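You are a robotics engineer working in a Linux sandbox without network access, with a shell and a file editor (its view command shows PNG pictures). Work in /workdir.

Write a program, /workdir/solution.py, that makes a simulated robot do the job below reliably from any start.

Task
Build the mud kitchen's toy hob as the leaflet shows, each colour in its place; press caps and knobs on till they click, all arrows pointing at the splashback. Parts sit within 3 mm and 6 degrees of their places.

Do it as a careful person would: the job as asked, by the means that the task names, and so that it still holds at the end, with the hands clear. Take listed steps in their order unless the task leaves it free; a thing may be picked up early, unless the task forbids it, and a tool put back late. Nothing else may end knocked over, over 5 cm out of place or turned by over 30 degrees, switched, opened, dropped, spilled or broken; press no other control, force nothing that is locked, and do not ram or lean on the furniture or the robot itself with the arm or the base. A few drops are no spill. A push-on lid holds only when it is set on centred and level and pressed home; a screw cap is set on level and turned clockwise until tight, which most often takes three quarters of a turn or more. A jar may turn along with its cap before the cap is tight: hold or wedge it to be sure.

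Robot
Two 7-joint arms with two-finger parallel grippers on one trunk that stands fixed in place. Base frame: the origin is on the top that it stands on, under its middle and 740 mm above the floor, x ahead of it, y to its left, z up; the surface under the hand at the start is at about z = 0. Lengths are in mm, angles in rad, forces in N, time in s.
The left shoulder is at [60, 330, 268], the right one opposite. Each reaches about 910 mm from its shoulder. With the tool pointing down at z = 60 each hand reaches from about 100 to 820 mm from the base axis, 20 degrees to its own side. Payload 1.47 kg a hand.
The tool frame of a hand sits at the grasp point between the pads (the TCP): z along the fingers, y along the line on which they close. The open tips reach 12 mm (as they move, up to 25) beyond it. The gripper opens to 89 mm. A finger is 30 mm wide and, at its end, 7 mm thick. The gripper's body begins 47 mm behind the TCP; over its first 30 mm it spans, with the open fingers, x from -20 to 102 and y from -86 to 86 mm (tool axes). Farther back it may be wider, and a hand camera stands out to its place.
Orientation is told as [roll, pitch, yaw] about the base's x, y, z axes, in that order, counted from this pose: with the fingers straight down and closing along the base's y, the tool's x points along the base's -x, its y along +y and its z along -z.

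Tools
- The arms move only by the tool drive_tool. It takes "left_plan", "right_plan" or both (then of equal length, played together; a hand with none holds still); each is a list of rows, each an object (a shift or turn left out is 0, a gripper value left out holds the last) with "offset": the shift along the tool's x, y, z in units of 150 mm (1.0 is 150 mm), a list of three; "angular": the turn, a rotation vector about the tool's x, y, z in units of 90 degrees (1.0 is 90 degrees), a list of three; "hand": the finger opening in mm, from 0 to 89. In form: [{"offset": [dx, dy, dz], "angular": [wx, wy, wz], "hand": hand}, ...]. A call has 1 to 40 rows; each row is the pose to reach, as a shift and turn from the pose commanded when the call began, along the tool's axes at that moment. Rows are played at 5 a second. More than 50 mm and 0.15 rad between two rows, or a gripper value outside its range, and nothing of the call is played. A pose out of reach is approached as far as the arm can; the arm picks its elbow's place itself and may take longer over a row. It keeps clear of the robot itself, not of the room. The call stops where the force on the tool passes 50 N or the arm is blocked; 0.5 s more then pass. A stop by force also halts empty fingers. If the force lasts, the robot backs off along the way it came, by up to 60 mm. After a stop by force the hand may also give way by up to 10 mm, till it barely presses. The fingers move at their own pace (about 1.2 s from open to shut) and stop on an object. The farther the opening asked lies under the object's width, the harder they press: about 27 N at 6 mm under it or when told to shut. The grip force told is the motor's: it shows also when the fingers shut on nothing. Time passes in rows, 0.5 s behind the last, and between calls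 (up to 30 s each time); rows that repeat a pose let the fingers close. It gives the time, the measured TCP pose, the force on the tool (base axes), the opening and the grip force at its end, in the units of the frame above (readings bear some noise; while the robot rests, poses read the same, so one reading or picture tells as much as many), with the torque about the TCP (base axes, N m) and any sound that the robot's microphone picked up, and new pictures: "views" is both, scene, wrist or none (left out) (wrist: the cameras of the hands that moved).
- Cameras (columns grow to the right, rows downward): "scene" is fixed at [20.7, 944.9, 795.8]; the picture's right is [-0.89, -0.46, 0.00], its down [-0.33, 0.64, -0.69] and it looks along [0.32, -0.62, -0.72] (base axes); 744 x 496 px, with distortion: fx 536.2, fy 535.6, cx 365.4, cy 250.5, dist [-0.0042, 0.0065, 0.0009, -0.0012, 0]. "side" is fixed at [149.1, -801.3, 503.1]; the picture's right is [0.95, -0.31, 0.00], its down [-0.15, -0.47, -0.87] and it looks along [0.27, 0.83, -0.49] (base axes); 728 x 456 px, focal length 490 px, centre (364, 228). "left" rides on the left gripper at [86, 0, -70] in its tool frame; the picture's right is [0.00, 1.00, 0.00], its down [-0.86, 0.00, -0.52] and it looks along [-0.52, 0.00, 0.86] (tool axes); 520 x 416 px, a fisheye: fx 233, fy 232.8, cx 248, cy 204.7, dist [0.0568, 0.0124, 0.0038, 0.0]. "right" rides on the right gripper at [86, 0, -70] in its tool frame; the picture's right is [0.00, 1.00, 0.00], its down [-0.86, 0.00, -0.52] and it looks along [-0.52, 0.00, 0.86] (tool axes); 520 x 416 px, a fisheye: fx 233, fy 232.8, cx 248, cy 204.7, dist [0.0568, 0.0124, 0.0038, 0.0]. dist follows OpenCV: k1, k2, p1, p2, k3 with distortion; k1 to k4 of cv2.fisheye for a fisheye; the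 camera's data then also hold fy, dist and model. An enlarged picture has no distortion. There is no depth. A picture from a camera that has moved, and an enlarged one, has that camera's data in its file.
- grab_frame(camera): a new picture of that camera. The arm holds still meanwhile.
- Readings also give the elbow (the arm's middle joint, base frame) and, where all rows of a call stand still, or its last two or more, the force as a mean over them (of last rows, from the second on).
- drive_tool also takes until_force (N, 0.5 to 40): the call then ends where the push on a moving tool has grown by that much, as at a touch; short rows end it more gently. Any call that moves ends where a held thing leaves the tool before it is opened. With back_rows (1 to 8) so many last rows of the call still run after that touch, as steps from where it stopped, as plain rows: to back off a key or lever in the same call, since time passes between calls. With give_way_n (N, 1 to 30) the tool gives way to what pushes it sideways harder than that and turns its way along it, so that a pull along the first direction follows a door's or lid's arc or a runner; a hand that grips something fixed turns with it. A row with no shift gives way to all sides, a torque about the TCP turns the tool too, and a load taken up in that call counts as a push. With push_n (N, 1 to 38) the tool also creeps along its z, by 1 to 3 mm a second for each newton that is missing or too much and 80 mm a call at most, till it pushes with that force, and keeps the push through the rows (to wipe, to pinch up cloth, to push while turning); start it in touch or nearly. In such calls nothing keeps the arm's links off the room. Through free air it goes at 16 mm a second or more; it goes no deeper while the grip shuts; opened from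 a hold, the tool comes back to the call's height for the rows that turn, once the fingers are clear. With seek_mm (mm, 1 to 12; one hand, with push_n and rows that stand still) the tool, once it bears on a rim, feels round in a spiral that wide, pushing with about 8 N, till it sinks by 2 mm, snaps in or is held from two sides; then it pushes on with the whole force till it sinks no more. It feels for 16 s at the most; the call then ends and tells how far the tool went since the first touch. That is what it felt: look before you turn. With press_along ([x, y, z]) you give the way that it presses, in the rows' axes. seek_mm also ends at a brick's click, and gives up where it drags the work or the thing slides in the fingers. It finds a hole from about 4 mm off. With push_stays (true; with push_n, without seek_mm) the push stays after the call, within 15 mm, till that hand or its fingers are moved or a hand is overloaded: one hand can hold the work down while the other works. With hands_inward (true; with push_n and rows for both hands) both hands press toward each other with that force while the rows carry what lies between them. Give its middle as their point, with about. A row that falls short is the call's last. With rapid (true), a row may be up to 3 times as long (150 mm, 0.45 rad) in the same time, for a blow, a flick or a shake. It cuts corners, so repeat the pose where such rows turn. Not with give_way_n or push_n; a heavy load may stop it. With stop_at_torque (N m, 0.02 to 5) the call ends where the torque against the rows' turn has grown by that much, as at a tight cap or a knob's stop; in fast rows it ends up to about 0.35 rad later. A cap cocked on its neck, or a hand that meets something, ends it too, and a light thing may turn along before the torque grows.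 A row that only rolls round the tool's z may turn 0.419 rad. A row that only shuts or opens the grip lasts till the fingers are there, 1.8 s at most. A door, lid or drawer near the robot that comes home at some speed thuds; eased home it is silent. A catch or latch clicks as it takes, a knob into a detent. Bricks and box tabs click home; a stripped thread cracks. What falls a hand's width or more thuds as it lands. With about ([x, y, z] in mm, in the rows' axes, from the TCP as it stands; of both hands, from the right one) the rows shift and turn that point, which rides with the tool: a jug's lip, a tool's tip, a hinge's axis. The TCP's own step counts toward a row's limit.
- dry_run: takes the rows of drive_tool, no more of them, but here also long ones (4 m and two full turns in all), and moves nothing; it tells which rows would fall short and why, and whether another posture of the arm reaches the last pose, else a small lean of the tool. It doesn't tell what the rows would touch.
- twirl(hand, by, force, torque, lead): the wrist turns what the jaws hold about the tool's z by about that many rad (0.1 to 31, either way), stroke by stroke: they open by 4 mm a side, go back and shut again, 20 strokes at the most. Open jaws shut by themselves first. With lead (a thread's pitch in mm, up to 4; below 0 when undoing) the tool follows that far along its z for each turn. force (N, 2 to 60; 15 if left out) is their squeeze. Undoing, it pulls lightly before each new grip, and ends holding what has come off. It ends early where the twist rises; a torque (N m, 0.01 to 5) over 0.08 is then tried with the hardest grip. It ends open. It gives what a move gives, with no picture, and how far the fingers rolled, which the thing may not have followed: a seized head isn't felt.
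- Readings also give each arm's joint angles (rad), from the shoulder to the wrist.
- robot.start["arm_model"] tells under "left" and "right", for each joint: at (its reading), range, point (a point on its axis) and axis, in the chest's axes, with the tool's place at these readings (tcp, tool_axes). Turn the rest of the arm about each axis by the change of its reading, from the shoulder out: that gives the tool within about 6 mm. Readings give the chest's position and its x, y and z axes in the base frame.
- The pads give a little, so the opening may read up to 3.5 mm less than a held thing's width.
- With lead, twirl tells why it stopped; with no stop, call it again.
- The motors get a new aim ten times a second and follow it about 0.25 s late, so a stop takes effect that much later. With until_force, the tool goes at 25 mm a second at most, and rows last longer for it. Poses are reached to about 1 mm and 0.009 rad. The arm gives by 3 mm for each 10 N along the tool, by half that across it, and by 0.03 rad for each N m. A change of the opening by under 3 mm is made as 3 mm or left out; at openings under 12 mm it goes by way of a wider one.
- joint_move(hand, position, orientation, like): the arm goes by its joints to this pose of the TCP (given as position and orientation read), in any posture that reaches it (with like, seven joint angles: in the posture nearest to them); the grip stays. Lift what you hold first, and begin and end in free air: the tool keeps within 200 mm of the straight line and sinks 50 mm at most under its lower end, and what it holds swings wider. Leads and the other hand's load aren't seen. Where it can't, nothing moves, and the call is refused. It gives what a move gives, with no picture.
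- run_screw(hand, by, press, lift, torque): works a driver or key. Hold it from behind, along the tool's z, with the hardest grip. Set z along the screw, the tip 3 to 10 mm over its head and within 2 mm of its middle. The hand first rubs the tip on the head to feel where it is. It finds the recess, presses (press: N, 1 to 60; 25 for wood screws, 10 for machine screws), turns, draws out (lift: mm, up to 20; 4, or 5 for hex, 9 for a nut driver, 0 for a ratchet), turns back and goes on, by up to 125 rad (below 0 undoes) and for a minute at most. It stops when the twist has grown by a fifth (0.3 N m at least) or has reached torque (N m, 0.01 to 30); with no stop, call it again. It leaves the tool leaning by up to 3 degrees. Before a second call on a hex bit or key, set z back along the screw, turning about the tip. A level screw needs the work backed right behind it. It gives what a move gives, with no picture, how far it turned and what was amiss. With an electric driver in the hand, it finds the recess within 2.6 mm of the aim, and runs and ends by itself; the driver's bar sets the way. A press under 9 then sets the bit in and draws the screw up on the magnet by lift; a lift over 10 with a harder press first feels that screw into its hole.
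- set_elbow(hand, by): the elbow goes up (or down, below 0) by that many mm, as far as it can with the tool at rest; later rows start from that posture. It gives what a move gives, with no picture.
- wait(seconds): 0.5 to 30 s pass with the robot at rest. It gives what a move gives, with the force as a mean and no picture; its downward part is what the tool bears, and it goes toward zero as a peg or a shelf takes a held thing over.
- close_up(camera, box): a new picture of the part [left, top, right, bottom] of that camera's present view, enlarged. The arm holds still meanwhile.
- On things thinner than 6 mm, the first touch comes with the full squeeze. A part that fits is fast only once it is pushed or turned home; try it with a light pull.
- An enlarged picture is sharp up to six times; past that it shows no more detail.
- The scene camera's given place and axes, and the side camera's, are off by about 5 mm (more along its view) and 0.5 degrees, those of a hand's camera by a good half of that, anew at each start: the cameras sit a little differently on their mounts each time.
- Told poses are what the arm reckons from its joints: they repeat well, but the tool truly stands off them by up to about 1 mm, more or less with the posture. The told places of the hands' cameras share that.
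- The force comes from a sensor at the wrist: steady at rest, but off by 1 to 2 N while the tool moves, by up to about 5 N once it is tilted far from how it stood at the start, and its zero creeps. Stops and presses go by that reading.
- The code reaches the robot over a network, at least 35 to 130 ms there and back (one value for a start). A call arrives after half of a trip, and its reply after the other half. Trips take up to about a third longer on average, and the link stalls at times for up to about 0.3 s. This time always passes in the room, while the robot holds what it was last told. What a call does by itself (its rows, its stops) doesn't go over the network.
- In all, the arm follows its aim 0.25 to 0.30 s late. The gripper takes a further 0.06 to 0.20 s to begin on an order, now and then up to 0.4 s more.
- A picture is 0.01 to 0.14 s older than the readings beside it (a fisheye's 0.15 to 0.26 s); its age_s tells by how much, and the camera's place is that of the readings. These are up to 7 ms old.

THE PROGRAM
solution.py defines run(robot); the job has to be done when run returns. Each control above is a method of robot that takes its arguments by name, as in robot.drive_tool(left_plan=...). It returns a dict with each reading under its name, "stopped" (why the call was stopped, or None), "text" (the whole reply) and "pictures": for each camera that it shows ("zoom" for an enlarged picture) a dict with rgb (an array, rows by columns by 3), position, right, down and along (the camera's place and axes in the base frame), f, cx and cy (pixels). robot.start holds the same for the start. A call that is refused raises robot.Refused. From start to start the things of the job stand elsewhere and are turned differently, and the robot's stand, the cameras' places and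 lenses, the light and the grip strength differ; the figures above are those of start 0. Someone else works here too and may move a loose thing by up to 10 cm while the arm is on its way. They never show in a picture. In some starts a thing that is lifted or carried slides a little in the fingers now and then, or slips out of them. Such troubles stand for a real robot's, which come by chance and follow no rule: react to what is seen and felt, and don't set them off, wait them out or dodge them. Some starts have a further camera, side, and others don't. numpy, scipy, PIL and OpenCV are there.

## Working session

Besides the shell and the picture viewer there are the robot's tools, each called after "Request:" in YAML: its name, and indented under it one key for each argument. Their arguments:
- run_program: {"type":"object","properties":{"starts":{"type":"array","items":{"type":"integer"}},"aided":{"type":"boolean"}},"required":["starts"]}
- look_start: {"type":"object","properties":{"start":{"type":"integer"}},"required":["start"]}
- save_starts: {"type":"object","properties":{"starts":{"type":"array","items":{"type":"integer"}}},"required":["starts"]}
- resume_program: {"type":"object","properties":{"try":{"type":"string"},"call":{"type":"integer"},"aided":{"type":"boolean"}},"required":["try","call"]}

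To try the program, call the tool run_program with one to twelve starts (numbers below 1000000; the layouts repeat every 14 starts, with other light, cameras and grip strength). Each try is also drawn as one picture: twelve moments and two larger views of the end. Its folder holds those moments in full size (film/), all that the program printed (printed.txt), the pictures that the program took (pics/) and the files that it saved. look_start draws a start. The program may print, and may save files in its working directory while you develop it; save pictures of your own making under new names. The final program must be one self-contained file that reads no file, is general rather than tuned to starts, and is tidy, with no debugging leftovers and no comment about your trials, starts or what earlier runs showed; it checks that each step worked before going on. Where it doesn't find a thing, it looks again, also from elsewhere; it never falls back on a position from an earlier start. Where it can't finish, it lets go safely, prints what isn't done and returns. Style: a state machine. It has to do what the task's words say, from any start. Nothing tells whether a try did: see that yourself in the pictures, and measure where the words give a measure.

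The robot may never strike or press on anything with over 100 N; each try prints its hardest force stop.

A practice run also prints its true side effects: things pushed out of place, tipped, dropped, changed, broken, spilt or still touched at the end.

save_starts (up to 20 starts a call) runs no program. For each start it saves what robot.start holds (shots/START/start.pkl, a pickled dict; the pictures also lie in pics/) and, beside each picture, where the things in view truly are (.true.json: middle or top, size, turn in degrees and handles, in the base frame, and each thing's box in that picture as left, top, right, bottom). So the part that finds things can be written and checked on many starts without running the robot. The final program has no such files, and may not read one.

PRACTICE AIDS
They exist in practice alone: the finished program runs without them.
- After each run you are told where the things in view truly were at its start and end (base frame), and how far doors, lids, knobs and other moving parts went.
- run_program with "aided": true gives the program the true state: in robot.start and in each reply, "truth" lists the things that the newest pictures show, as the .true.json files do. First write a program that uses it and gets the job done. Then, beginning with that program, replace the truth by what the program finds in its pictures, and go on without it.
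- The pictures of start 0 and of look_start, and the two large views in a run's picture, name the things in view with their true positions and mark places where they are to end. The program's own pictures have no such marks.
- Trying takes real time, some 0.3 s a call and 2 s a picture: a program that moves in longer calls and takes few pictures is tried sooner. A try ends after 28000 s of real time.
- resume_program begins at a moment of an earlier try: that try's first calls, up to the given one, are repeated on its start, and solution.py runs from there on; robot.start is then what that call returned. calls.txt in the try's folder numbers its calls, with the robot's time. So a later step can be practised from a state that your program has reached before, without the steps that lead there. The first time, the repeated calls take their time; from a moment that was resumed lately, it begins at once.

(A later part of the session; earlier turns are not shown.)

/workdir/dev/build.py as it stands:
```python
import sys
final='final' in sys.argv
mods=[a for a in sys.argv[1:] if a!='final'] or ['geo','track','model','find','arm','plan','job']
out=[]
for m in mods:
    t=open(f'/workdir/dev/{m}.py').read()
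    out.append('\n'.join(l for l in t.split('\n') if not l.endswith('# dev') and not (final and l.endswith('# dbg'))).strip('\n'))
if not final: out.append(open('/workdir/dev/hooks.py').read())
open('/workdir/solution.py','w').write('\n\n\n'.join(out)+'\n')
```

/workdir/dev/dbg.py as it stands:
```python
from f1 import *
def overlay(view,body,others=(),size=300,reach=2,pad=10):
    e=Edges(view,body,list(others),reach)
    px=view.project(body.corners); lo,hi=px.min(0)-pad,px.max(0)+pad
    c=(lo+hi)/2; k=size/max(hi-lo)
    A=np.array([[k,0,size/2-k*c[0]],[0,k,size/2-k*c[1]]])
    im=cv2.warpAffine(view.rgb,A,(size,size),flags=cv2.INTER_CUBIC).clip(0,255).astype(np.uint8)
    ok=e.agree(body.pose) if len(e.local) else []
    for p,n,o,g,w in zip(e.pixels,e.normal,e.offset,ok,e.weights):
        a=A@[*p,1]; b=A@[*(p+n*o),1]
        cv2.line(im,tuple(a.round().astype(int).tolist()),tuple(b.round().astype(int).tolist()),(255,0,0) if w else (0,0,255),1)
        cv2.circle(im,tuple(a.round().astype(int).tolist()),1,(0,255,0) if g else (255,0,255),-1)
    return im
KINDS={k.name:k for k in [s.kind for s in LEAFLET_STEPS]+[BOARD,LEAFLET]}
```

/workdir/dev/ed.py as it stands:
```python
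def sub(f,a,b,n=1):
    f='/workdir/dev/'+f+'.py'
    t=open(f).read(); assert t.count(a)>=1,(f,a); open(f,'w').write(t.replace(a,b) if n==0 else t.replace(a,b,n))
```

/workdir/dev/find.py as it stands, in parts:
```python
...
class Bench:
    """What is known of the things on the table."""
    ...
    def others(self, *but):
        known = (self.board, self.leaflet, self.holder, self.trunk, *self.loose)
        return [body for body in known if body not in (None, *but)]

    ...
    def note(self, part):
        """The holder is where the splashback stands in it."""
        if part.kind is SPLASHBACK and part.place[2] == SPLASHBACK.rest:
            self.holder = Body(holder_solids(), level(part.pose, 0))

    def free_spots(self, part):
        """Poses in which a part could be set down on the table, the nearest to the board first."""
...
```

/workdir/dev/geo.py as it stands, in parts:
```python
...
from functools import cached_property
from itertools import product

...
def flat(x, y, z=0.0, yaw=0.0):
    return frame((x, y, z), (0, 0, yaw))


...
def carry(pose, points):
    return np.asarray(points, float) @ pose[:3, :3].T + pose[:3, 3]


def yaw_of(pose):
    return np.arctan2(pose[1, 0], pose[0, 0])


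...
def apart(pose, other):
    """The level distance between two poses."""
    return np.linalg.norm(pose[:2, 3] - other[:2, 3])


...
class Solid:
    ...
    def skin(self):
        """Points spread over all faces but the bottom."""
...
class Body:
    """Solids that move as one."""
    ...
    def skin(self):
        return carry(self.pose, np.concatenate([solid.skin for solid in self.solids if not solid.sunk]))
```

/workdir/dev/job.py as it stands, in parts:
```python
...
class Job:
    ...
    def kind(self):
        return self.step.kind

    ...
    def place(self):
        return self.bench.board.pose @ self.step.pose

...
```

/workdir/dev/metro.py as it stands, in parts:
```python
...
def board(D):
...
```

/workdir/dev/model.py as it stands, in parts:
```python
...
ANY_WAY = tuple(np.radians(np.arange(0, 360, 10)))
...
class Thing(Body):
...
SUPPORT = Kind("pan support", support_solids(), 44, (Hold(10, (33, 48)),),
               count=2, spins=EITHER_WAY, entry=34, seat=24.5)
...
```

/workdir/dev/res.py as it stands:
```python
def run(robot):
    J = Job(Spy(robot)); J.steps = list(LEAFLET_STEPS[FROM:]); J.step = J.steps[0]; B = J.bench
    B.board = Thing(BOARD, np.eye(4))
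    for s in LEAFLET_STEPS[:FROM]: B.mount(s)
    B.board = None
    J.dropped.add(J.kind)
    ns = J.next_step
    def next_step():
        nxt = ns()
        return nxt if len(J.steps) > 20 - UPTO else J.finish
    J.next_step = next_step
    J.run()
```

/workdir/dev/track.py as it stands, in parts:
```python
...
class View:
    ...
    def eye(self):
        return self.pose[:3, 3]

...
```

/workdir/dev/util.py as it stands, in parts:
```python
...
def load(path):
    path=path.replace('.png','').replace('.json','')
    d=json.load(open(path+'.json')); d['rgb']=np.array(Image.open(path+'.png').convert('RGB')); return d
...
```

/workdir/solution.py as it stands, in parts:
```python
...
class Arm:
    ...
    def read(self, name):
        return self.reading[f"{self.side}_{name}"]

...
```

```bash
cd /workdir/dev; cat p1.py | head -30; cat > p4.py <<'E'
from f3 import *
from plan import *
import job
TH=[Thing(KINDS[k],p) for k,p in pickle.load(open('/workdir/runs/042_start2008/found20.pkl','rb'))]
B=Bench([(60,330,268),(60,-330,268)]); B.board,B.leaflet,*B.loose=TH
for p in B.loose: B.note(p)
S=[p for p in B.loose if p.kind is SUPPORT and p.place[1]<0][0]
print([(s[:2,3].round().tolist(),round(np.degrees(yaw_of(s)))) for s in B.free_spots(S)])
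im=np.full((900,1700,3),255,np.uint8)
for b in B.others():
    for x,y,z in b.skin: cv2.circle(im,(int(700-y),int(780-x)),1,(0,0,200) if b is S else (0,0,0),-1)
cv2.imwrite('/tmp/a.png',cv2.resize(im,None,fx=.5,fy=.5,interpolation=cv2.INTER_AREA))
E
python3 p4.py
```

```text
from dbg import *
import job
from job import *
import pickle,time,find
np.set_printoptions(legacy="1.25")
job.log=find.log=lambda *a:None; job.pp=find.pp=lambda p:''
class R: pass
def world(s):
    r=R(); r.start=pickle.load(open(f'/workdir/shots/{s}/start.pkl','rb'))
    J=Job(r); b=J.bench
    th=[Thing(KINDS[n],p) for n,p in pickle.load(open(f'/tmp/found{s}.pkl','rb'))]
    b.board,b.leaflet,b.loose=th[0],th[1],th[2:]
    for t in b.loose: b.note(t)
    return J
def best(J):
    part=J.part
    P=sorted(J.grips(part.pose,part).plans_to(J.grips(J.goal,part,J.spot is None)),key=lambda p:p.cost); bad=[]
    for p in P:
        if any(map(p.gives_like,bad)): continue
        J.plan=p; z=J.carrying_height(J.lifted(part.pose@p.grip),J.above_goal(p.grip),inverse(p.grip))
        hover=backed(part.pose@p.grip,HOVER); a=p.arm
        st=a.station(a.outward*np.clip(a.outward*a.polar(hover[:3,3])[0],*SWING_RANGE),400,280,a.turn_at(hover))
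        if z and Room(J.bench).travel_height(a,st,hover,[hand_body(p.viewing_gap)]): return p,z,len(bad)
        bad.append(p)
        if len(bad)>40: break
    return None,None,len(bad)
def show(p,z,k): return '%s%d/%.1f/%d%s'%(p.arm.side[0],round(np.degrees(lean_of(p.grip))),p.cost,z,'*'*k) if p else 'NONE%d'%k
if __name__=='__main__':
  for s in map(int,sys.argv[1:]):
    J=world(s); t0=time.time(); out=[]; B=J.bench
[]
```

View /tmp/a.png

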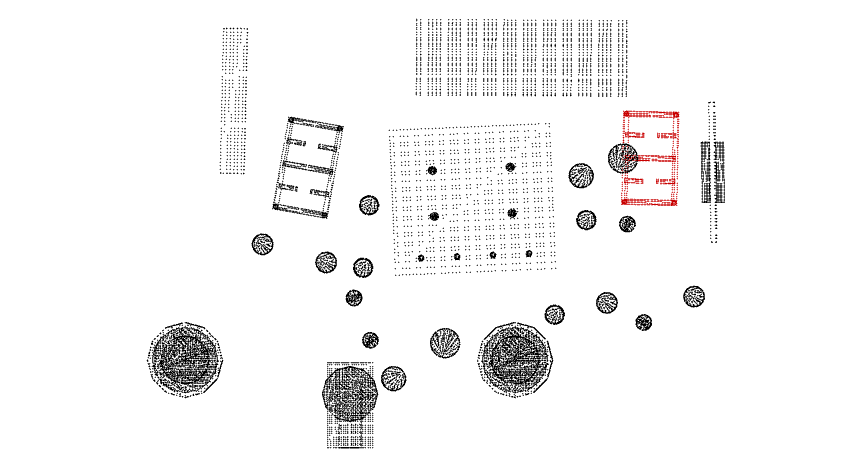

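```bash
cd /workdir/dev; python3 - <<'E'
from ed import sub
sub('find','''        taken = cKDTree(np.concatenate([body.skin[:, :2] for body in self.others(part)]))
        footprint = Body(part.solids, np.eye(4)).skin
        spots = [flat(x, self.board.place[1] + y, 0, yaw) for x in range(200, 560, 30) for y in range(-450, 451, 30)
                 for yaw in ((0,) if part.kind.is_round else ANY_WAY[::9])]
        return sorted((spot for spot in spots if taken.query(carry(spot, footprint)[:, :2])[0].min() > 30),
                      key=lambda spot: apart(spot, self.board.pose))''','''        others, footprint = self.others(part), Body(part.solids, np.eye(4)).skin
        taken = cKDTree(np.concatenate([body.skin[:, :2] for body in others]))
        farthest = max(560, *(body.place[0] for body in others))
        spots = [flat(x, self.board.place[1] + y, 0, yaw) for x in np.arange(200, farthest - 20, 30)
                 for y in range(-450, 451, 30) for yaw in ((0,) if part.kind.is_round else ANY_WAY[::9])]
        spaces = np.array([taken.query(carry(spot, footprint)[:, :2])[0].min() for spot in spots])
        enough = np.clip(np.sort(spaces)[-20], 12, 30)
        return sorted(compress(spots, spaces > enough), key=lambda spot: apart(spot, self.board.pose))''')
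E
grep -n "^from\|^import" geo.py; sed -i 's/^from itertools import product/from itertools import compress, product/' geo.py; time python3 p4.py
```

```text
9:from collections import Counter
10:from dataclasses import dataclass, replace
11:from functools import cached_property
12:from itertools import product
14:import cv2
15:import numpy as np
16:from scipy import ndimage
17:from scipy.optimize import linear_sum_assignment
18:from scipy.spatial import ConvexHull, cKDTree
19:from scipy.spatial.transform import Rotation
[([620.0, -5.0], 0), ([620.0, -5.0], 180), ([620.0, 25.0], 0), ([620.0, 25.0], 180), ([620.0, 55.0], 0), ([620.0, 55.0], 180), ([620.0, 85.0], 0), ([620.0, 85.0], 180), ([590.0, -635.0], 90), ([590.0, -635.0], -90), ([620.0, -635.0], 90), ([620.0, -635.0], -90), ([200.0, 175.0], 0), ([200.0, 175.0], 180), ([200.0, 205.0], 0), ([200.0, 205.0], 180)]
real	0m4.469s
user	0m4.586s
sys	0m0.080s
```

```bash
cd /workdir; python3 dev/build.py; (echo "FROM, UPTO = 0, 10"; grep -v 'J.dropped.add' dev/res.py) >> solution.py
```

```text
(no output)
```

Request:
resume_program:
  try: "039_start2008"
  call: 122

```text
start 2008: the program ran to its end; ended at 780 s after 390 calls; force stops 0; side effects: none; picture: runs/043_start2008/film.png
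truly, at the start (base frame, mm): toy hob board middle [381.0, -245.0, 33.0], turned -88.0 degrees; red burner ring middle [520.0, -481.0, 7.0], turned -103.0 degrees; blue burner ring middle [21.0, -87.0, 7.0], turned -78.0 degrees; yellow burner ring middle [93.0, -190.0, 7.0], turned 114.0 degrees; green burner ring middle [428.0, -463.0, 7.0], turned -79.0 degrees; black pan support middle [444.0, 85.0, 24.0], turned -100.0 degrees; black pan support middle [464.0, -600.0, 24.0], turned -91.0 degrees; white knob panel middle [578.0, 232.0, 6.0], turned 178.0 degrees; red knob collar middle [187.0, -688.0, 4.0], turned -120.0 degrees; blue knob collar middle [291.0, 175.0, 4.0], turned 29.0 degrees; yellow knob collar middle [254.0, 47.0, 4.0], turned -93.0 degrees; green knob collar middle [174.0, -513.0, 4.0], turned -32.0 degrees; teal splashback middle [436.0, -725.0, 41.0], turned 1.0 degrees; black burner cap middle [244.0, -26.0, 7.0], turned -138.0 degrees; black burner cap middle [151.0, -409.0, 7.0], turned -98.0 degrees; black burner cap middle [340.0, -473.0, 7.0], turned -104.0 degrees
truly, at the end (base frame, mm): toy hob board middle [381.0, -245.0, 33.0], turned -88.0 degrees; red burner ring middle [347.0, -168.0, 41.0], turned -44.0 degrees; blue burner ring middle [439.0, -164.0, 41.0], turned -12.0 degrees; yellow burner ring middle [445.0, -320.0, 41.0], turned 43.0 degrees; green burner ring middle [354.0, -325.0, 41.0], turned -21.0 degrees; black pan support middle [392.0, -166.0, 49.0], turned -88.0 degrees; black pan support middle [400.0, -322.0, 49.0], turned 93.0 degrees; white knob panel middle [578.0, 232.0, 6.0], turned 178.0 degrees; red knob collar middle [187.0, -688.0, 4.0], turned -120.0 degrees; blue knob collar middle [291.0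, 175.0, 4.0], turned 29.0 degrees; yellow knob collar middle [254.0, 47.0, 4.0], turned -93.0 degrees; green knob collar middle [174.0, -513.0, 4.0], turned -32.0 degrees; teal splashback middle [436.0, -725.0, 41.0], turned 1.0 degrees; black burner cap middle [347.0, -169.0, 54.0], turned -135.0 degrees; black burner cap middle [353.0, -325.0, 56.0], turned -58.0 degrees; black burner cap middle [445.0, -321.0, 54.0], turned -73.0 degrees
pan support: another part is in the way
Not done: 1 x splashback not on; 1 x knob panel not on; 1 x red collar not on; 1 x blue collar not on; 1 x yellow collar not on; 1 x green collar not on; 4 x knob not on.
```

```bash
cd /workdir; cd dev; python3 - <<'E'
from ed import sub
sub('job','"another part is in the way"','"it stands in the way of another part"')
E
cd ..; python3 dev/build.py final; wc -l solution.py; sed -n 1,445p solution.py
```

```text
1895 solution.py
"""Builds the toy hob in the leaflet's order: rings, caps, pan supports, splashback, panel, collars, knobs.

The hand cameras find the board and the parts by fitting their shapes to the pictures. Each part is looked at
before it is taken, in the fingers and in its place; it is lowered by touch, and caps and knobs are pressed till
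they click. What has been moved or has slipped out is looked for again, and righted if it has fallen over.

Poses are 4 x 4 matrices in the base frame; lengths are in mm and angles in rad.
"""
from collections import Counter
from dataclasses import dataclass, replace
from functools import cached_property
from itertools import compress, product

import cv2
import numpy as np
from scipy import ndimage
from scipy.optimize import linear_sum_assignment
from scipy.spatial import ConvexHull, cKDTree
from scipy.spatial.transform import Rotation

SIGNS = (-1, 1)


# ---------------------------------------------------------------- poses

def frame(position=(0, 0, 0), rotvec=(0, 0, 0)):
    pose = np.eye(4)
    pose[:3, :3] = Rotation.from_rotvec(np.array(rotvec, float)).as_matrix()
    pose[:3, 3] = position
    return pose


def flat(x, y, z=0.0, yaw=0.0):
    return frame((x, y, z), (0, 0, yaw))


def inverse(pose):
    return np.linalg.inv(pose)


def carry(pose, points):
    return np.asarray(points, float) @ pose[:3, :3].T + pose[:3, 3]


def yaw_of(pose):
    return np.arctan2(pose[1, 0], pose[0, 0])


def rotvec_of(pose):
    return Rotation.from_matrix(pose[:3, :3]).as_rotvec()


def raised(pose, by):
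    return flat(0, 0, by) @ pose


def over(pose, z):
    """The pose raised to z, if it is lower."""
    return raised(pose, max(z - pose[2, 3], 0))


def level(pose, z):
    return flat(*pose[:2, 3], z, yaw_of(pose))


def tilt_of(pose):
    return np.arccos(np.clip(pose[2, 2], -1, 1))


def apart(pose, other):
    """The level distance between two poses."""
    return np.linalg.norm(pose[:2, 3] - other[:2, 3])


def wrap(angle, period=2 * np.pi):
    return (angle + period / 2) % period - period / 2


def unit(vectors):
    return vectors / np.maximum(np.linalg.norm(vectors, axis=-1, keepdims=True), 1e-9)


# ---------------------------------------------------------------- shapes

class Solid:
    """A convex piece of one paint. A sunk one (a hole) shows through the face above it."""

    def __init__(self, paint, points, sunk=0.0):
        self.paint, self.points, self.sunk = paint, np.array(points, float), sunk
        hull = ConvexHull(self.points)
        self.planes = np.unique(hull.equations.round(5), axis=0)
        self.middle = self.points.mean(0)
        self.radius = np.linalg.norm(self.points - self.middle, axis=1).max()
        face, corner = np.nonzero(hull.neighbors > np.arange(len(hull.neighbors))[:, None])
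        self.triangles = self.points[hull.simplices[hull.equations[:, 2] > -0.9]]
        self.edges = hull.simplices[face[:, None], (corner[:, None] + [1, 2]) % 3]
        self.beside = hull.equations[face], hull.equations[hull.neighbors[face, corner]]

    def moved(self, pose):
        return Solid(self.paint, carry(pose, self.points), self.sunk)

    @cached_property
    def skin(self):
        """Points spread over all faces but the bottom."""
        spacing = np.clip(self.radius / 20, 3, 10)
        steps = int(2 * self.radius / spacing) + 2
        shares = np.array([(a, b, steps - a - b) for a in range(steps + 1)
                           for b in range(steps + 1 - a)]) / steps
        points = np.concatenate([self.points, (shares @ self.triangles).reshape(-1, 3)])
        return points[np.unique((points / spacing).round(), axis=0, return_index=True)[1]]

    def distance(self, points):
        """How far the nearest of the points lies outside, at least."""
        return (points @ self.planes[:, :3].T + self.planes[:, 3]).max(1).min(initial=np.inf)

    def hit(self, eye, rays):
        """How far each ray runs till it meets the solid, and the normal of the face there."""
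        depth, normal = np.full(len(rays), np.inf), np.zeros((len(rays), 3))
        to_middle = self.middle - eye
        near = np.nonzero(to_middle @ to_middle - (rays @ to_middle) ** 2 < self.radius ** 2)[0]
        if len(near):
            slope = rays[near] @ self.planes[:, :3].T
            slope[np.abs(slope) < 1e-9] = 1e-9
            run = -(self.planes[:, :3] @ eye + self.planes[:, 3]) / slope
            entries = np.where(slope < 0, run, -np.inf)
            enter, leave = entries.max(1), np.where(slope > 0, run, np.inf).min(1)
            depth[near] = np.where((enter < leave) & (enter > 0), enter - self.sunk, np.inf)
            normal[near] = self.planes[entries.argmax(1), :3]
        return depth, normal

    def outline(self, eye, spacing):
        """Points on the contour as seen from eye, and its direction and the way outward at each."""
        first, second = (planes[:, :3] @ eye + planes[:, 3] > 0 for planes in self.beside)
        ends = self.points[self.edges[first != second]]
        if not len(ends):
            return [np.zeros((0, 3))] * 3
        along = ends[:, 1] - ends[:, 0]
        seen = np.linalg.norm(unit(ends[:, 1] - eye) - unit(ends[:, 0] - eye), axis=1)
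        bounds = np.concatenate([[0], np.cumsum(seen)])
        marks = np.arange(min(spacing, bounds[-1]) / 2, bounds[-1], spacing)
        edge = np.searchsorted(bounds, marks, side="right") - 1
        points = ends[edge, 0] + along[edge] * ((marks - bounds[edge]) / seen[edge])[:, None]
        outward = unit(np.cross(along[edge], points - eye))
        outward *= np.sign(np.sum(outward * (points - self.middle), 1))[:, None]
        return points, unit(along[edge]), outward


def block(paint, xs, ys, zs, sunk=0.0):
    return Solid(paint, list(product(xs, ys, zs)), sunk)


def rounded(paint, xs, ys, zs, radius):
    """A block with rounded edges."""
    middle, half = np.mean([xs, ys, zs], 1), np.ptp([xs, ys, zs], axis=1) / 2 - radius
    corner = half + radius * unit(np.array(list(product((0, 1), repeat=3))[1:]))
    return Solid(paint, np.concatenate([middle + signs * corner for signs in product(SIGNS, repeat=3)]))


def turned(paint, profile, x=0.0, y=0.0, sunk=0.0, sides=32):
    """A solid of revolution from (radius, height) pairs."""
    angles = np.arange(sides) * 2 * np.pi / sides
    return Solid(paint, [(x + r * np.cos(a), y + r * np.sin(a), z)
                         for r, z in profile for a in angles], sunk)


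class Body:
    """Solids that move as one."""

    def __init__(self, solids, pose):
        self.solids, self.pose = solids, pose

    @property
    def place(self):
        return self.pose[:3, 3]

    @cached_property
    def extent(self):
        return max(np.linalg.norm(solid.points[:, :2], axis=1).max() for solid in self.solids)

    @property
    def corners(self):
        return carry(self.pose, np.concatenate([solid.points for solid in self.solids]))

    @property
    def bottom(self):
        return self.corners[:, 2].min()

    @property
    def middle(self):
        return (self.corners.min(0) + self.corners.max(0)) / 2

    @property
    def skin(self):
        return carry(self.pose, np.concatenate([solid.skin for solid in self.solids if not solid.sunk]))


# ---------------------------------------------------------------- pictures

PAINTS = {
    "table": (108, 105, 108), "wood": (200, 168, 130), "copper": (160, 95, 58),
    "steel": (140, 135, 138), "hole": (70, 50, 35), "black": (42, 40, 42),
    "white": (200, 194, 194), "teal": (35, 110, 110), "oak": (140, 95, 60),
    "red": (165, 45, 40), "blue": (40, 70, 140), "yellow": (190, 145, 30),
    "green": (55, 120, 60), "robot": (0, 0, 0),
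}
PAINT_INDEX = {name: index for index, name in enumerate(PAINTS)}
PAINT_COLOURS = np.array(list(PAINTS.values()), float)
SHADE = 0.6             # how much light an upright face gets
SHADOW = 0.85           # the share of a step in lightness alone that is put down to a shadow
CLOSE_IN = (5, 2.5, 1.2, 0.8)   # how far, round by round, edges are looked for beside a contour
IMAGE_CIRCLE = 1.12     # in focal lengths, where a fisheye's picture ends


def first_hit(bodies, eye, points):
    """Index of the body (-1: none), of its paint, and the light on it, in the direction of each point."""
    rays = unit(points - eye)
    depth = np.full(len(rays), np.inf)
    owner = np.full(len(rays), -1)
    paint = np.full(len(rays), PAINT_INDEX["table"])
    upward = np.ones(len(rays))
    for index, body in enumerate(bodies):
        local_eye, local_rays = carry(inverse(body.pose), eye), rays @ body.pose[:3, :3]
        for solid in body.solids:
            run, normal = solid.hit(local_eye, local_rays)
            nearer = run < depth
            depth[nearer], owner[nearer] = run[nearer], index
            paint[nearer], upward[nearer] = PAINT_INDEX[solid.paint], normal[nearer] @ body.pose[2, :3]
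    return owner, paint, np.interp(upward, (0, 0.7), (SHADE, 1))


def tone(colours, table):
    """Lightness and chroma (its angle is the hue) against the table's colour. What is burnt out has no chroma."""
    colours = np.asarray(colours, np.float32)
    ratio = np.log((colours + 8) / (np.asarray(table, np.float32) + 8))
    chroma = ratio @ np.exp(2j * np.pi / 3 * np.arange(3)).astype(np.complex64)
    return ratio.mean(-1), chroma * (colours.min(-1) < 225)


def likeness(paint, lightness, chroma):
    """From 0 to 1, how much a tone looks like the paint."""
    if paint == "black":
        return np.clip((-lightness - 0.15) / 0.5, 0, 1) * (np.abs(chroma) < 0.5)
    if paint == "white":
        return np.clip((lightness - 0.15) / 0.3, 0, 1) * (np.abs(chroma) < 0.25)
    ratio = chroma / tone(PAINTS[paint], PAINTS["table"])[1]
    return np.exp(-(np.log(np.abs(ratio) + 1e-6) / 1.0) ** 4 - (np.angle(ratio) / 0.4) ** 4)


class View:
    """A picture of a hand camera, whose frame is right, down, along."""

    def __init__(self, picture, mount=None, hand=(), table=PAINTS["table"]):
        self.rgb = np.asarray(picture["rgb"], np.float32)
        self.told = frame(picture["position"])
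        axes = np.column_stack([picture[name] for name in ("right", "down", "along")])
        self.told[:3, :3] = Rotation.from_matrix(axes).as_matrix()
        self.pose = self.told if mount is None else self.told @ mount
        self.hand, self.table = list(hand), table
        self.focal = np.array([picture["f"], picture.get("fy", picture["f"])])
        self.centre = np.array([picture["cx"], picture["cy"]]) - 0.5
        self.size = np.array(self.rgb.shape[1::-1])
        self.fisheye = picture.get("model") == "fisheye"
        self.dist = picture.get("dist")

    @property
    def eye(self):
        return self.pose[:3, 3]

    def spread(self, angle):
        """How far from the picture's centre, in focal lengths, a ray at this angle shows."""
        if self.fisheye:
            return angle * np.polyval([*self.dist[::-1], 1.0], angle ** 2)
        return np.tan(angle)

    def project(self, points, pose=None):
        local = carry(inverse(self.pose if pose is None else pose), points)
        across = np.maximum(np.hypot(local[..., 0], local[..., 1]), 1e-9)
        spread = self.spread(np.minimum(np.arctan2(across, local[..., 2]), 1.5))
        return local[..., :2] * (spread / across)[..., None] * self.focal + self.centre

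    def rays(self, pixels):
        plane = (pixels - self.centre) / self.focal
        angles = np.linspace(0, 1.5, 300)
        angle = np.interp(np.linalg.norm(plane, axis=-1), self.spread(angles), angles)[..., None]
        return np.concatenate([unit(plane) * np.sin(angle), np.cos(angle)], -1) @ self.pose[:3, :3].T

    def contains(self, pixels, margin=1.0):
        inside = np.all((pixels >= margin) & (pixels <= self.size - 1 - margin), axis=-1)
        if self.fisheye:
            inside &= np.linalg.norm((pixels - self.centre) / self.focal, axis=-1) < IMAGE_CIRCLE
        return inside

    @cached_property
    def grid(self):
        return np.stack(np.meshgrid(*(np.arange(1.5, size, 4) for size in self.size)), -1)

    @cached_property
    def free(self):
        """On the grid, what the hand doesn't hide."""
        hidden = first_hit(self.hand, self.eye, self.eye + self.rays(self.grid).reshape(-1, 3))[0] >= 0
        return self.contains(self.grid) & ~ndimage.binary_dilation(hidden.reshape(self.grid.shape[:2]), iterations=2)

    def shows(self, pixels):
        """From 0 to 1 for a grid of pixels, whether they lie in the picture and off the hand."""
        return sample(self.free.astype(np.float32), (pixels - 1.5) / 4, cv2.BORDER_CONSTANT)

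    @cached_property
    def backdrop(self):
        """The table's colour as this picture is exposed."""
        colours = sample(self.rgb, self.grid)[self.free & (self.rays(self.grid)[..., 2] < -0.6)]
        lightness, chroma = tone(colours, self.table)
        alike = colours[(np.abs(chroma) < 0.15) & (np.abs(lightness) < 0.6)]
        return np.median(alike, 0) if len(alike) > 50 else self.table


def sample(image, pixels, border=cv2.BORDER_REPLICATE):
    pixels = np.asarray(pixels, np.float32)
    return cv2.remap(image, pixels[..., 0], pixels[..., 1], cv2.INTER_LINEAR, borderMode=border)


# ---------------------------------------------------------------- fitting shapes to pictures

class Edges:
    """The contour points of a body that a view shows, each paired with an edge in the picture."""

    def __init__(self, view, body, others, reach):
        self.view, self.reach = view, reach
        eye = carry(inverse(body.pose), view.eye)
        spacing = (3.0 if view.fisheye else 6.0) / view.focal[0]
        pieces = [solid.outline(eye, spacing) for solid in body.solids]
        local, along, outward = (np.concatenate(column) for column in zip(*pieces))
        paint = np.repeat([PAINT_INDEX[solid.paint] for solid in body.solids],
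                          [len(piece[0]) for piece in pieces])
        points = carry(body.pose, local)
        along, outward = along @ body.pose[:3, :3].T, outward @ body.pose[:3, :3].T
        pixel_size = np.linalg.norm(points - view.eye, axis=1)[:, None] / view.focal[0]
        nudge = outward * np.maximum(1.5 * pixel_size, 0.6)
        keep = np.nonzero(view.contains(view.project(points), 4))[0]
        probes = np.concatenate([(points + times * nudge)[keep] for times in (-1, 1, 2.5)])
        owner, shown, light = first_hit([body, *others, *view.hand], view.eye, probes)
        inside, outside, farther = shown.reshape(3, -1)
        colours = (PAINT_COLOURS[shown] * light[:, None]).reshape(3, -1, 3)
        change = colours[1] - colours[0]
        clear = ((owner[:len(keep)] == 0) & (inside == paint[keep]) & (outside != inside)
                 & (outside == farther) & (outside != PAINT_INDEX["robot"])
                 & (np.linalg.norm(change, axis=1) > 25))
        keep = keep[clear]
        self.local, self.pixel_size = local[keep], pixel_size[keep, 0]
        points = points[keep]
        self.pixels = view.project(points)
        tangent = unit(view.project(points + 0.1 * along[keep]) - self.pixels)
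        self.normal = tangent[:, ::-1] * [1, -1]
        away = view.project(points + 0.1 * outward[keep]) - self.pixels
        self.normal *= np.sign(np.sum(self.normal * away, 1))[:, None]
        self.offset, self.strength = np.zeros(len(keep)), np.zeros(len(keep))
        if len(keep):
            self.search(tangent, change[clear], colours[1][clear])
        self.noise = np.hypot(0.15, 0.5 * self.pixel_size)
        self.weights = (self.strength > 0.08) / self.noise ** 2

    def search(self, tangent, change, behind):
        """Looks across the contour for the step in colour that its two paints should make, shadows discounted."""
        half = 20
        step = np.maximum(self.reach / self.pixel_size, 2.0) / half
        across = np.arange(-half, half + 1) * step[:, None]
        width = np.maximum(step, 0.8)[:, None]
        gauge = change - SHADOW * unit(behind) * np.sum(change * unit(behind), 1, keepdims=True)
        gauge /= np.sum(gauge * change, 1, keepdims=True)
        response = np.zeros(across.shape)
        for sideways in (-1.2, 0.0, 1.2):
            for sign in SIGNS:
                pixels = ((self.pixels + sideways * tangent)[:, None]
                          + (across + sign * width)[..., None] * self.normal[:, None])
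                response += sign * np.einsum("nsc,nc->ns", sample(self.view.rgb, pixels), gauge) / 3
        response = ndimage.gaussian_filter1d(response, 1.0, axis=1)
        nearness = np.exp(-0.5 * (np.arange(-half, half + 1) / half) ** 2)
        peaks = (response[:, 1:-1] >= response[:, :-2]) & (response[:, 1:-1] > response[:, 2:])
        best = np.argmax(np.where(peaks, (response * nearness)[:, 1:-1], -1), axis=1) + 1
        rows = np.arange(len(best))
        before, at, after = (response[rows, best + k] for k in (-1, 0, 1))
        between = np.clip(0.5 * (after - before) / np.maximum(2 * at - before - after, 1e-6), -1, 1)
        self.offset = (best - half + between) * step
        self.strength = np.where(peaks[rows, best - 1], at, 0.0)

    def misses(self, pose, camera=None):
        """In mm, how far the picture's edges lie outside the contour of the body at pose."""
        moved = self.view.project(carry(pose, self.local), camera) - self.pixels
        return (self.offset - np.sum(moved * self.normal, 1)) * self.pixel_size

    def agree(self, pose):
        return (self.weights > 0) & (np.abs(self.misses(pose)) < 0.5 * self.reach + 1.5 * self.noise)


def robust_solve(residuals, start, sigmas, weights, tolerance):
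    """Least squares that ignores residuals far beyond tolerance; sigmas hold the answer near 0."""
    free = np.nonzero(sigmas)[0]
    base = residuals(start)
    slopes = np.column_stack([(residuals(start + step) - base) / 0.001
                              for step in np.diag(sigmas)[free] * 0.001])
    scaled = start[free] / sigmas[free]
    base = base - slopes @ scaled
    for scale in np.geomspace(4, 1, 8) * tolerance:
        trust = weights / (1 + ((base + slopes @ scaled) / scale) ** 2) ** 2
        normal = slopes.T @ (slopes * trust[:, None]) + np.eye(len(free))
        scaled = np.linalg.solve(normal, -slopes.T @ (trust * base))
    answer = np.zeros(len(sigmas))
    answer[free] = scaled * sigmas[free]
    return answer


def fit(body, views, others, sigmas, reaches, axes=None):
    """Moves a body onto its edges in the views and tells what share of its contour they bear out.

    sigmas say how freely it may shift along and turn about the given axes (else its own).
    """
    axes = body.pose if axes is None else axes
    rest = inverse(axes) @ body.pose
    sigmas, change, found = np.array(sigmas, float), np.zeros(6), []

    def moved(by):
        return axes @ frame(by[:3], by[3:]) @ rest

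    for reach in reaches:
        found = [Edges(view, body, others, reach) for view in views]
        if not any(len(edges.local) for edges in found):
            return 0.0
        change = robust_solve(lambda by: np.concatenate([edges.misses(moved(by)) for edges in found]),
                              change, sigmas, np.concatenate([edges.weights for edges in found]),
                              max(reach / 2, 0.6))
        body.pose = moved(change)
    agree = np.concatenate([edges.agree(body.pose) for edges in found])
    return agree.sum() / (len(agree) + 5)


def refit(body, views, others, near, far, axes=None, reaches=CLOSE_IN):
    """Fits with the near sigmas, and where that leaves doubt also searches wider with the far ones."""
    start = body.pose
    rating = fit(body, views, others, near, reaches, axes)
    if rating < 0.75:
        trial = Body(body.solids, start)
        better = fit(trial, views, others, far, (14, 9, *CLOSE_IN), axes)
        if better > rating + 0.18:
            body.pose, rating = trial.pose, better
    return rating
```

```bash
cd /workdir; cat dev/arm.py; grep -v '^   ' runs/043_start2008/log.txt | grep -E '^(#####|!!!!|spot|plan|== make)' | head -20
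```

```text
from find import *  # dev
# ---------------------------------------------------------------- an arm

OPEN = 89.0
ROW_SHIFT, ROW_TURN = 45.0, 0.135
INNER_RADIUS = ((1.0, 1.5), (270, 190))     # how far routes keep off the arm's column, by azimuth toward the mast
STATION_RADIUS, STATION_HEIGHT = 400.0, 280.0
SWING_RANGE = np.radians((-62, 110))        # azimuths of the stations, toward the arm's own side
TOOL_AT_REST = np.diag([-1.0, 1.0, -1.0])


def tool_pose(position, heading, lean=0.0):
    """Fingers down, the camera's side toward heading, the wrist leaning that way by lean."""
    return flat(*position, heading) @ frame(rotvec=(0, lean, 0)) @ np.diag([1, -1, -1, 1])


def heading_of(tool):
    return np.arctan2(tool[0, 1], -tool[1, 1])


def lean_of(tool):
    return np.arcsin(-tool[2, 0])


def backed(tool, by):
    """The tool drawn back along its fingers till it is so much higher."""
    return tool @ flat(0, 0, by / tool[2, 2])


def rows_between(start, end, shift):
    """Poses on the straight way to end, at most shift apart."""
    way = inverse(start) @ end
    offset, turn = way[:3, 3], rotvec_of(way)
    count = int(np.ceil(max(np.linalg.norm(offset) / shift, np.linalg.norm(turn) / ROW_TURN, 1)))
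    return [start @ frame(offset * k / count, turn * k / count) for k in range(1, count + 1)]


class Arm:
    """One arm with its gripper and camera. Its turn is the tool's heading less the arm's azimuth."""

    def __init__(self, robot, side):
        self.robot, self.side, self.reading = robot, side, robot.start
        self.shoulder = np.add(robot.start["chest position"], robot.start["arm_model"][side]["point"][0])
        self.outward = np.sign(self.shoulder[1])
        self.aim = self.pose
        self.mount = None                   # how its camera sits off its told place
        self.table = PAINTS["table"]        # the colour that its camera gives the table
        self.sounds = []

    def call(self, control, **arguments):
        """Runs a control of the robot and tells whether it was played to its end."""
        try:
            self.reading = getattr(self.robot, control)(**arguments)
        except self.robot.Refused:
            log('refused', control, sys.exc_info()[1])  # dbg
            return False
        self.sounds.append(str(self.reading.get("heard", "")))
        return not self.reading["stopped"]

    def read(self, name):
        return self.reading[f"{self.side}_{name}"]

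    def feels(self, width):
        """Whether the fingers have stopped on something that wide."""
        return -4.5 < self.read("finger_gap") - width < 2.5

    @property
    def pose(self):
        pose = frame(self.read("position"))
        pose[:3, :3] = Rotation.from_euler("xyz", self.read("orientation")).as_matrix() @ TOOL_AT_REST
        return pose

    def polar(self, point):
        dx, dy = point[:2] - self.shoulder[:2]
        return np.arctan2(dy, dx), np.hypot(dx, dy)

    def turn_at(self, tool):
        return wrap(heading_of(tool) - self.polar(tool[:3, 3])[0])

    def station(self, azimuth, radius, z, turn):
        x, y = self.shoulder[:2] + radius * np.array([np.cos(azimuth), np.sin(azimuth)])
        return tool_pose((x, y, z), azimuth + turn)

    def strain(self, tool):
        """0 for an easy pose, 1 at the limit of the arm's reach, of its wrist's turn or of the room by a column."""
        wrist, *knuckles = carry(tool, ((0, 0, -270), (0, -40, -50), (0, 40, -50)))
        azimuth, radius = self.polar(wrist)
        columns = self.shoulder[:2] * np.array([(1, 1), (1, -1)])
        to_columns = min(np.linalg.norm(knuckle[:2] - columns, axis=1).min() for knuckle in knuckles)
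        return max(0, (np.linalg.norm(wrist - self.shoulder) - 600) / 90, (250 - radius) / 60,
                   (320 - np.linalg.norm(wrist[:2] - columns[1])) / 100, (150 - to_columns) / 40,
                   (abs(wrap(heading_of(tool) - azimuth)) - 1.6) / 1.0, (abs(azimuth) - 1.7) / 0.5)

    def route(self, start, end, z):
        """Poses from start back up to z, across in front of the column, and down along the fingers to end."""
        tops = [backed(pose, max(z - pose[2, 3], 0)) for pose in (start, end)]
        (from_azimuth, from_radius), (to_azimuth, to_radius) = (self.polar(top[:3, 3]) for top in tops)
        share = np.linspace(0, 1, 400)
        sweep = np.clip(abs(to_azimuth - from_azimuth), 1e-3, 2.2)
        straight = np.sin(sweep) / (np.sin((1 - share) * sweep) / from_radius + np.sin(share * sweep) / to_radius)
        azimuth = from_azimuth + (to_azimuth - from_azimuth) * share
        inner = np.minimum.reduce([from_radius + 600 * share, to_radius + 600 * (1 - share),
                                   np.interp(-self.outward * azimuth, *INNER_RADIUS)])
        radius = np.maximum(straight, inner)
        height, turn, lean = np.linspace(*((top[2, 3], self.turn_at(top), lean_of(top)) for top in tops), len(share)).T
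        path = np.column_stack([self.shoulder[0] + radius * np.cos(azimuth),
                                self.shoulder[1] + radius * np.sin(azimuth), height, azimuth + turn, lean])
        steps = np.abs(np.diff(path, axis=0))
        effort = np.maximum(np.linalg.norm(steps[:, :3], axis=1) / ROW_SHIFT,
                            np.linalg.norm(steps[:, 3:], axis=1) / ROW_TURN)
        effort = np.concatenate([[0], np.cumsum(effort + 1e-6)])
        marks = np.linspace(0, effort[-1], int(effort[-1]) + 2)
        across = [tool_pose(row[:3], *row[3:]) for row in
                  np.column_stack([np.interp(marks, effort, column) for column in path.T])]
        up, down = rows_between(start, across[0], 25), rows_between(across[-1], end, 25)
        return [*up, across[0], *across[1:], across[-1], *down]

    def plan(self, poses, gap=None):
        ways = [inverse(self.aim) @ pose for pose in poses]
        return {self.side + "_plan": [
            {"offset": (way[:3, 3] / 150).tolist(), "angular": (rotvec_of(way) / (np.pi / 2)).tolist(),
             **({} if gap is None else {"hand": float(gap)})} for way in ways]}

    def reaches(self, *legs):
        """Whether the arm could follow these lists of poses, one after the other."""
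        rows = 40 // len(legs)
        poses = [pose for leg in legs for pose in leg[::-int(np.ceil(len(leg) / rows))][::-1]]
        try:
            return "fall short" not in self.robot.dry_run(**self.plan(poses))["text"]
        except self.robot.Refused:
            return False

    def drive(self, poses, gap=None, **options):
        """Moves through the poses and tells whether it reached the last."""
        poses = list(poses)
        while poses:
            ways = [inverse(self.aim) @ pose for pose in poses[:40]]
            count = next((k for k, way in enumerate(ways) if np.linalg.norm(rotvec_of(way)) > 2.9), len(ways))
            played = self.call("drive_tool", **self.plan(poses[:count], gap), **options)
            self.aim, poses = poses[count - 1], poses[count:]
            miss = inverse(self.aim) @ self.pose
            if not played or np.linalg.norm(miss[:3, 3]) > 4 or np.linalg.norm(rotvec_of(miss)) > 0.04:
                self.aim = self.pose
                return False
            self.aim = self.aim @ frame(0.25 * miss[:3, 3], 0.25 * rotvec_of(miss))
        return True

    def travel(self, end, z, gap=None):
        return self.drive([*self.route(self.aim, end, z), end], gap)

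    def move(self, end, shift=25, gap=None, **options):
        return self.drive([*rows_between(self.aim, end, shift), end], gap, **options)

    def bear(self, aim):
        """Takes a new aim while it presses on something, where the tool stays behind its aim."""
        played = self.call("drive_tool", **self.plan(rows_between(self.aim, aim, 6) + [aim]))
        self.aim = aim if played else self.pose

    def seek(self):
        """Feels round for the hole under a held part and lets the part sink in."""
        downward = (-self.aim[2, :3]).tolist()
        self.call("drive_tool", **self.plan([self.aim] * 3), push_n=6, seek_mm=4, press_along=downward)
        self.aim = self.pose

    def rise(self, by, gap=None):
        return self.move(raised(self.aim, by), gap=gap)

    def set_gap(self, gap):
        self.drive([self.aim], gap)

    def unwind(self, azimuth, turn):
        """Goes by the joints to a high station, into the posture with the elbow up."""
        tool = self.station(azimuth, STATION_RADIUS, STATION_HEIGHT, turn)
        like = (-self.outward * azimuth, -0.3, 0, 2.2, 0, 1.25, self.outward * turn)
        angles = Rotation.from_matrix(tool[:3, :3] @ TOOL_AT_REST).as_euler("xyz")
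        played = self.call("joint_move", hand=self.side, position=tool[:3, 3].tolist(),
                           orientation=angles.tolist(), like=[float(q) for q in like])
        self.aim = self.pose
        if not played:
            self.travel(tool, STATION_HEIGHT)

    def swing(self, azimuth, turn):
        """Draws the hand up and in, and swings round to a high station."""
        start, radius = self.polar(self.aim[:3, 3])
        start, azimuth = self.outward * np.clip(self.outward * np.array([start, azimuth]), *SWING_RANGE)
        if self.aim[2, 3] < STATION_HEIGHT - 20 or abs(radius - STATION_RADIUS) > 60:
            self.travel(self.station(start, STATION_RADIUS, STATION_HEIGHT, self.turn_at(self.aim)), STATION_HEIGHT)
        for stop in np.linspace(start, azimuth, int(abs(azimuth - start) / 1.7) + 2)[1:]:
            self.unwind(stop, turn)

    def view_of(self, picture):
        hand = Body(gripper_solids(self.read("finger_gap"), 1.5), self.pose)
        return View(picture, self.mount, [hand], self.table)

    def look(self):
        return self.view_of(self.robot.grab_frame(camera=self.side)["pictures"][self.side])

    def study(self, points):
        """A picture and an enlargement of the part of it that shows the points."""
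        view = self.look()
        pixels = view.project(points)
        middle, half = (pixels.min(0) + pixels.max(0)) / 2, max(np.ptp(pixels, axis=0).max() / 2 + 10, 45)
        half = min(half, view.size.min() / 2)
        middle = np.clip(middle, half, view.size - half)
        box = [int(edge) for edge in (*(middle - half), *(middle + half))]
        return [view, self.view_of(self.robot.close_up(camera=self.side, box=box)["pictures"]["zoom"])]
##### red ring (463.4 -546.2 0.0|0.0 0.0 -15.0)
spot 3.33 (230.0 -604.8 0.0|0.0 0.0 0.0)
spot 3.35 (260.0 -514.8 0.0|0.0 0.0 0.0)
spot 3.45 (590.0 -34.8 0.0|0.0 0.0 0.0)
spot 3.74 (200.0 115.2 0.0|0.0 0.0 0.0)
== make_room
##### pan support (463.7 -600.7 0.0|0.0 0.0 -91.1) aside
!!!! another part is in the way
spot 2.25 (620.0 -634.8 0.0|0.0 0.0 90.0)
plan right lean -0.0 turns -57.27 -61.44 1.11 0
##### red ring (463.4 -546.2 0.0|0.0 0.0 -15.0)
plan right lean -0.0 turns 3.21 3.39 0.58 0
##### blue ring (21.9 -87.0 0.0|0.0 0.0 -3.6)
plan right lean 12.0 turns -141.72 -1.07 5.2 1
##### yellow ring (93.6 -189.9 0.0|0.0 0.0 -1.8)
plan right lean 12.0 turns 1.66 1.15 2.19 0
##### green ring (428.2 -462.2 0.0|0.0 0.0 14.9)
plan right lean -0.0 turns -35.34 1.5 0.64 0
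##### cap (244.0 -25.7 0.0|0.0 0.0 -1.0)
plan right lean -0.0 turns -29.85 3.2 0.74 0
```

```bash
cd /workdir; python3 dev/build.py final; awk 'length>120' solution.py | head; grep -n -i -E 'log\(|pp\(|pickle|open\(|dbg|# dev|truth|import (sys|os|time)|\.q\b' solution.py; python3 - <<'E'
import ast,re,builtins,collections,symtable
src=open('/workdir/solution.py').read(); t=ast.parse(src)
words=collections.Counter(re.findall(r'[A-Za-z_]\w*',re.sub(r'#.*','',re.sub(r'(?s)""".*?"""','',src))))
defs=set()
for n in ast.walk(t):
    if isinstance(n,(ast.FunctionDef,ast.ClassDef)): defs.add(n.name)
    if isinstance(n,ast.Name) and isinstance(n.ctx,ast.Store): defs.add(n.id)
    if isinstance(n,ast.Attribute) and isinstance(n.ctx,ast.Store): defs.add(n.attr)
    if isinstance(n,ast.alias): defs.add(n.asname or n.name)
    if isinstance(n,ast.arg): defs.add(n.arg)
print('used once:',[d for d in defs if words[d]<2])
# unused locals and undefined globals
top=symtable.symtable(src,'s','exec'); G={s.get_name() for s in top.get_symbols() if s.is_assigned() or s.is_imported() or s.is_namespace()}
def walk(s):
    for y in s.get_symbols():
        if y.is_global() and y.is_referenced() and y.get_name() not in G and not hasattr(builtins,y.get_name()): print('undefined',y.get_name(),s.get_name())
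    for c in s.get_children(): walk(c)
walk(top)
for f in ast.walk(t):
    if isinstance(f,ast.FunctionDef):
        st={n.id for n in ast.walk(f) if isinstance(n,ast.Name) and isinstance(n.ctx,ast.Store)}|{a.arg for a in f.args.args}
        ld={n.id for n in ast.walk(f) if isinstance(n,ast.Name) and isinstance(n.ctx,ast.Load)}
        if st-ld-{'_','self'}: print('unused local',f.name,st-ld-{'_','self'})
E
grep -n '^$' solution.py | awk -F: 'NR>2 && $1==p+1 && p==q+1 {print "3 blanks at",$1} {q=p;p=$1}'; cp solution.py final_v1.py
```

```text
234:    ratio = np.log((colours + 8) / (np.asarray(table, np.float32) + 8))
246:    return np.exp(-(np.log(np.abs(ratio) + 1e-6) / 1.0) ** 4 - (np.angle(ratio) / 0.4) ** 4)
used once: []
```

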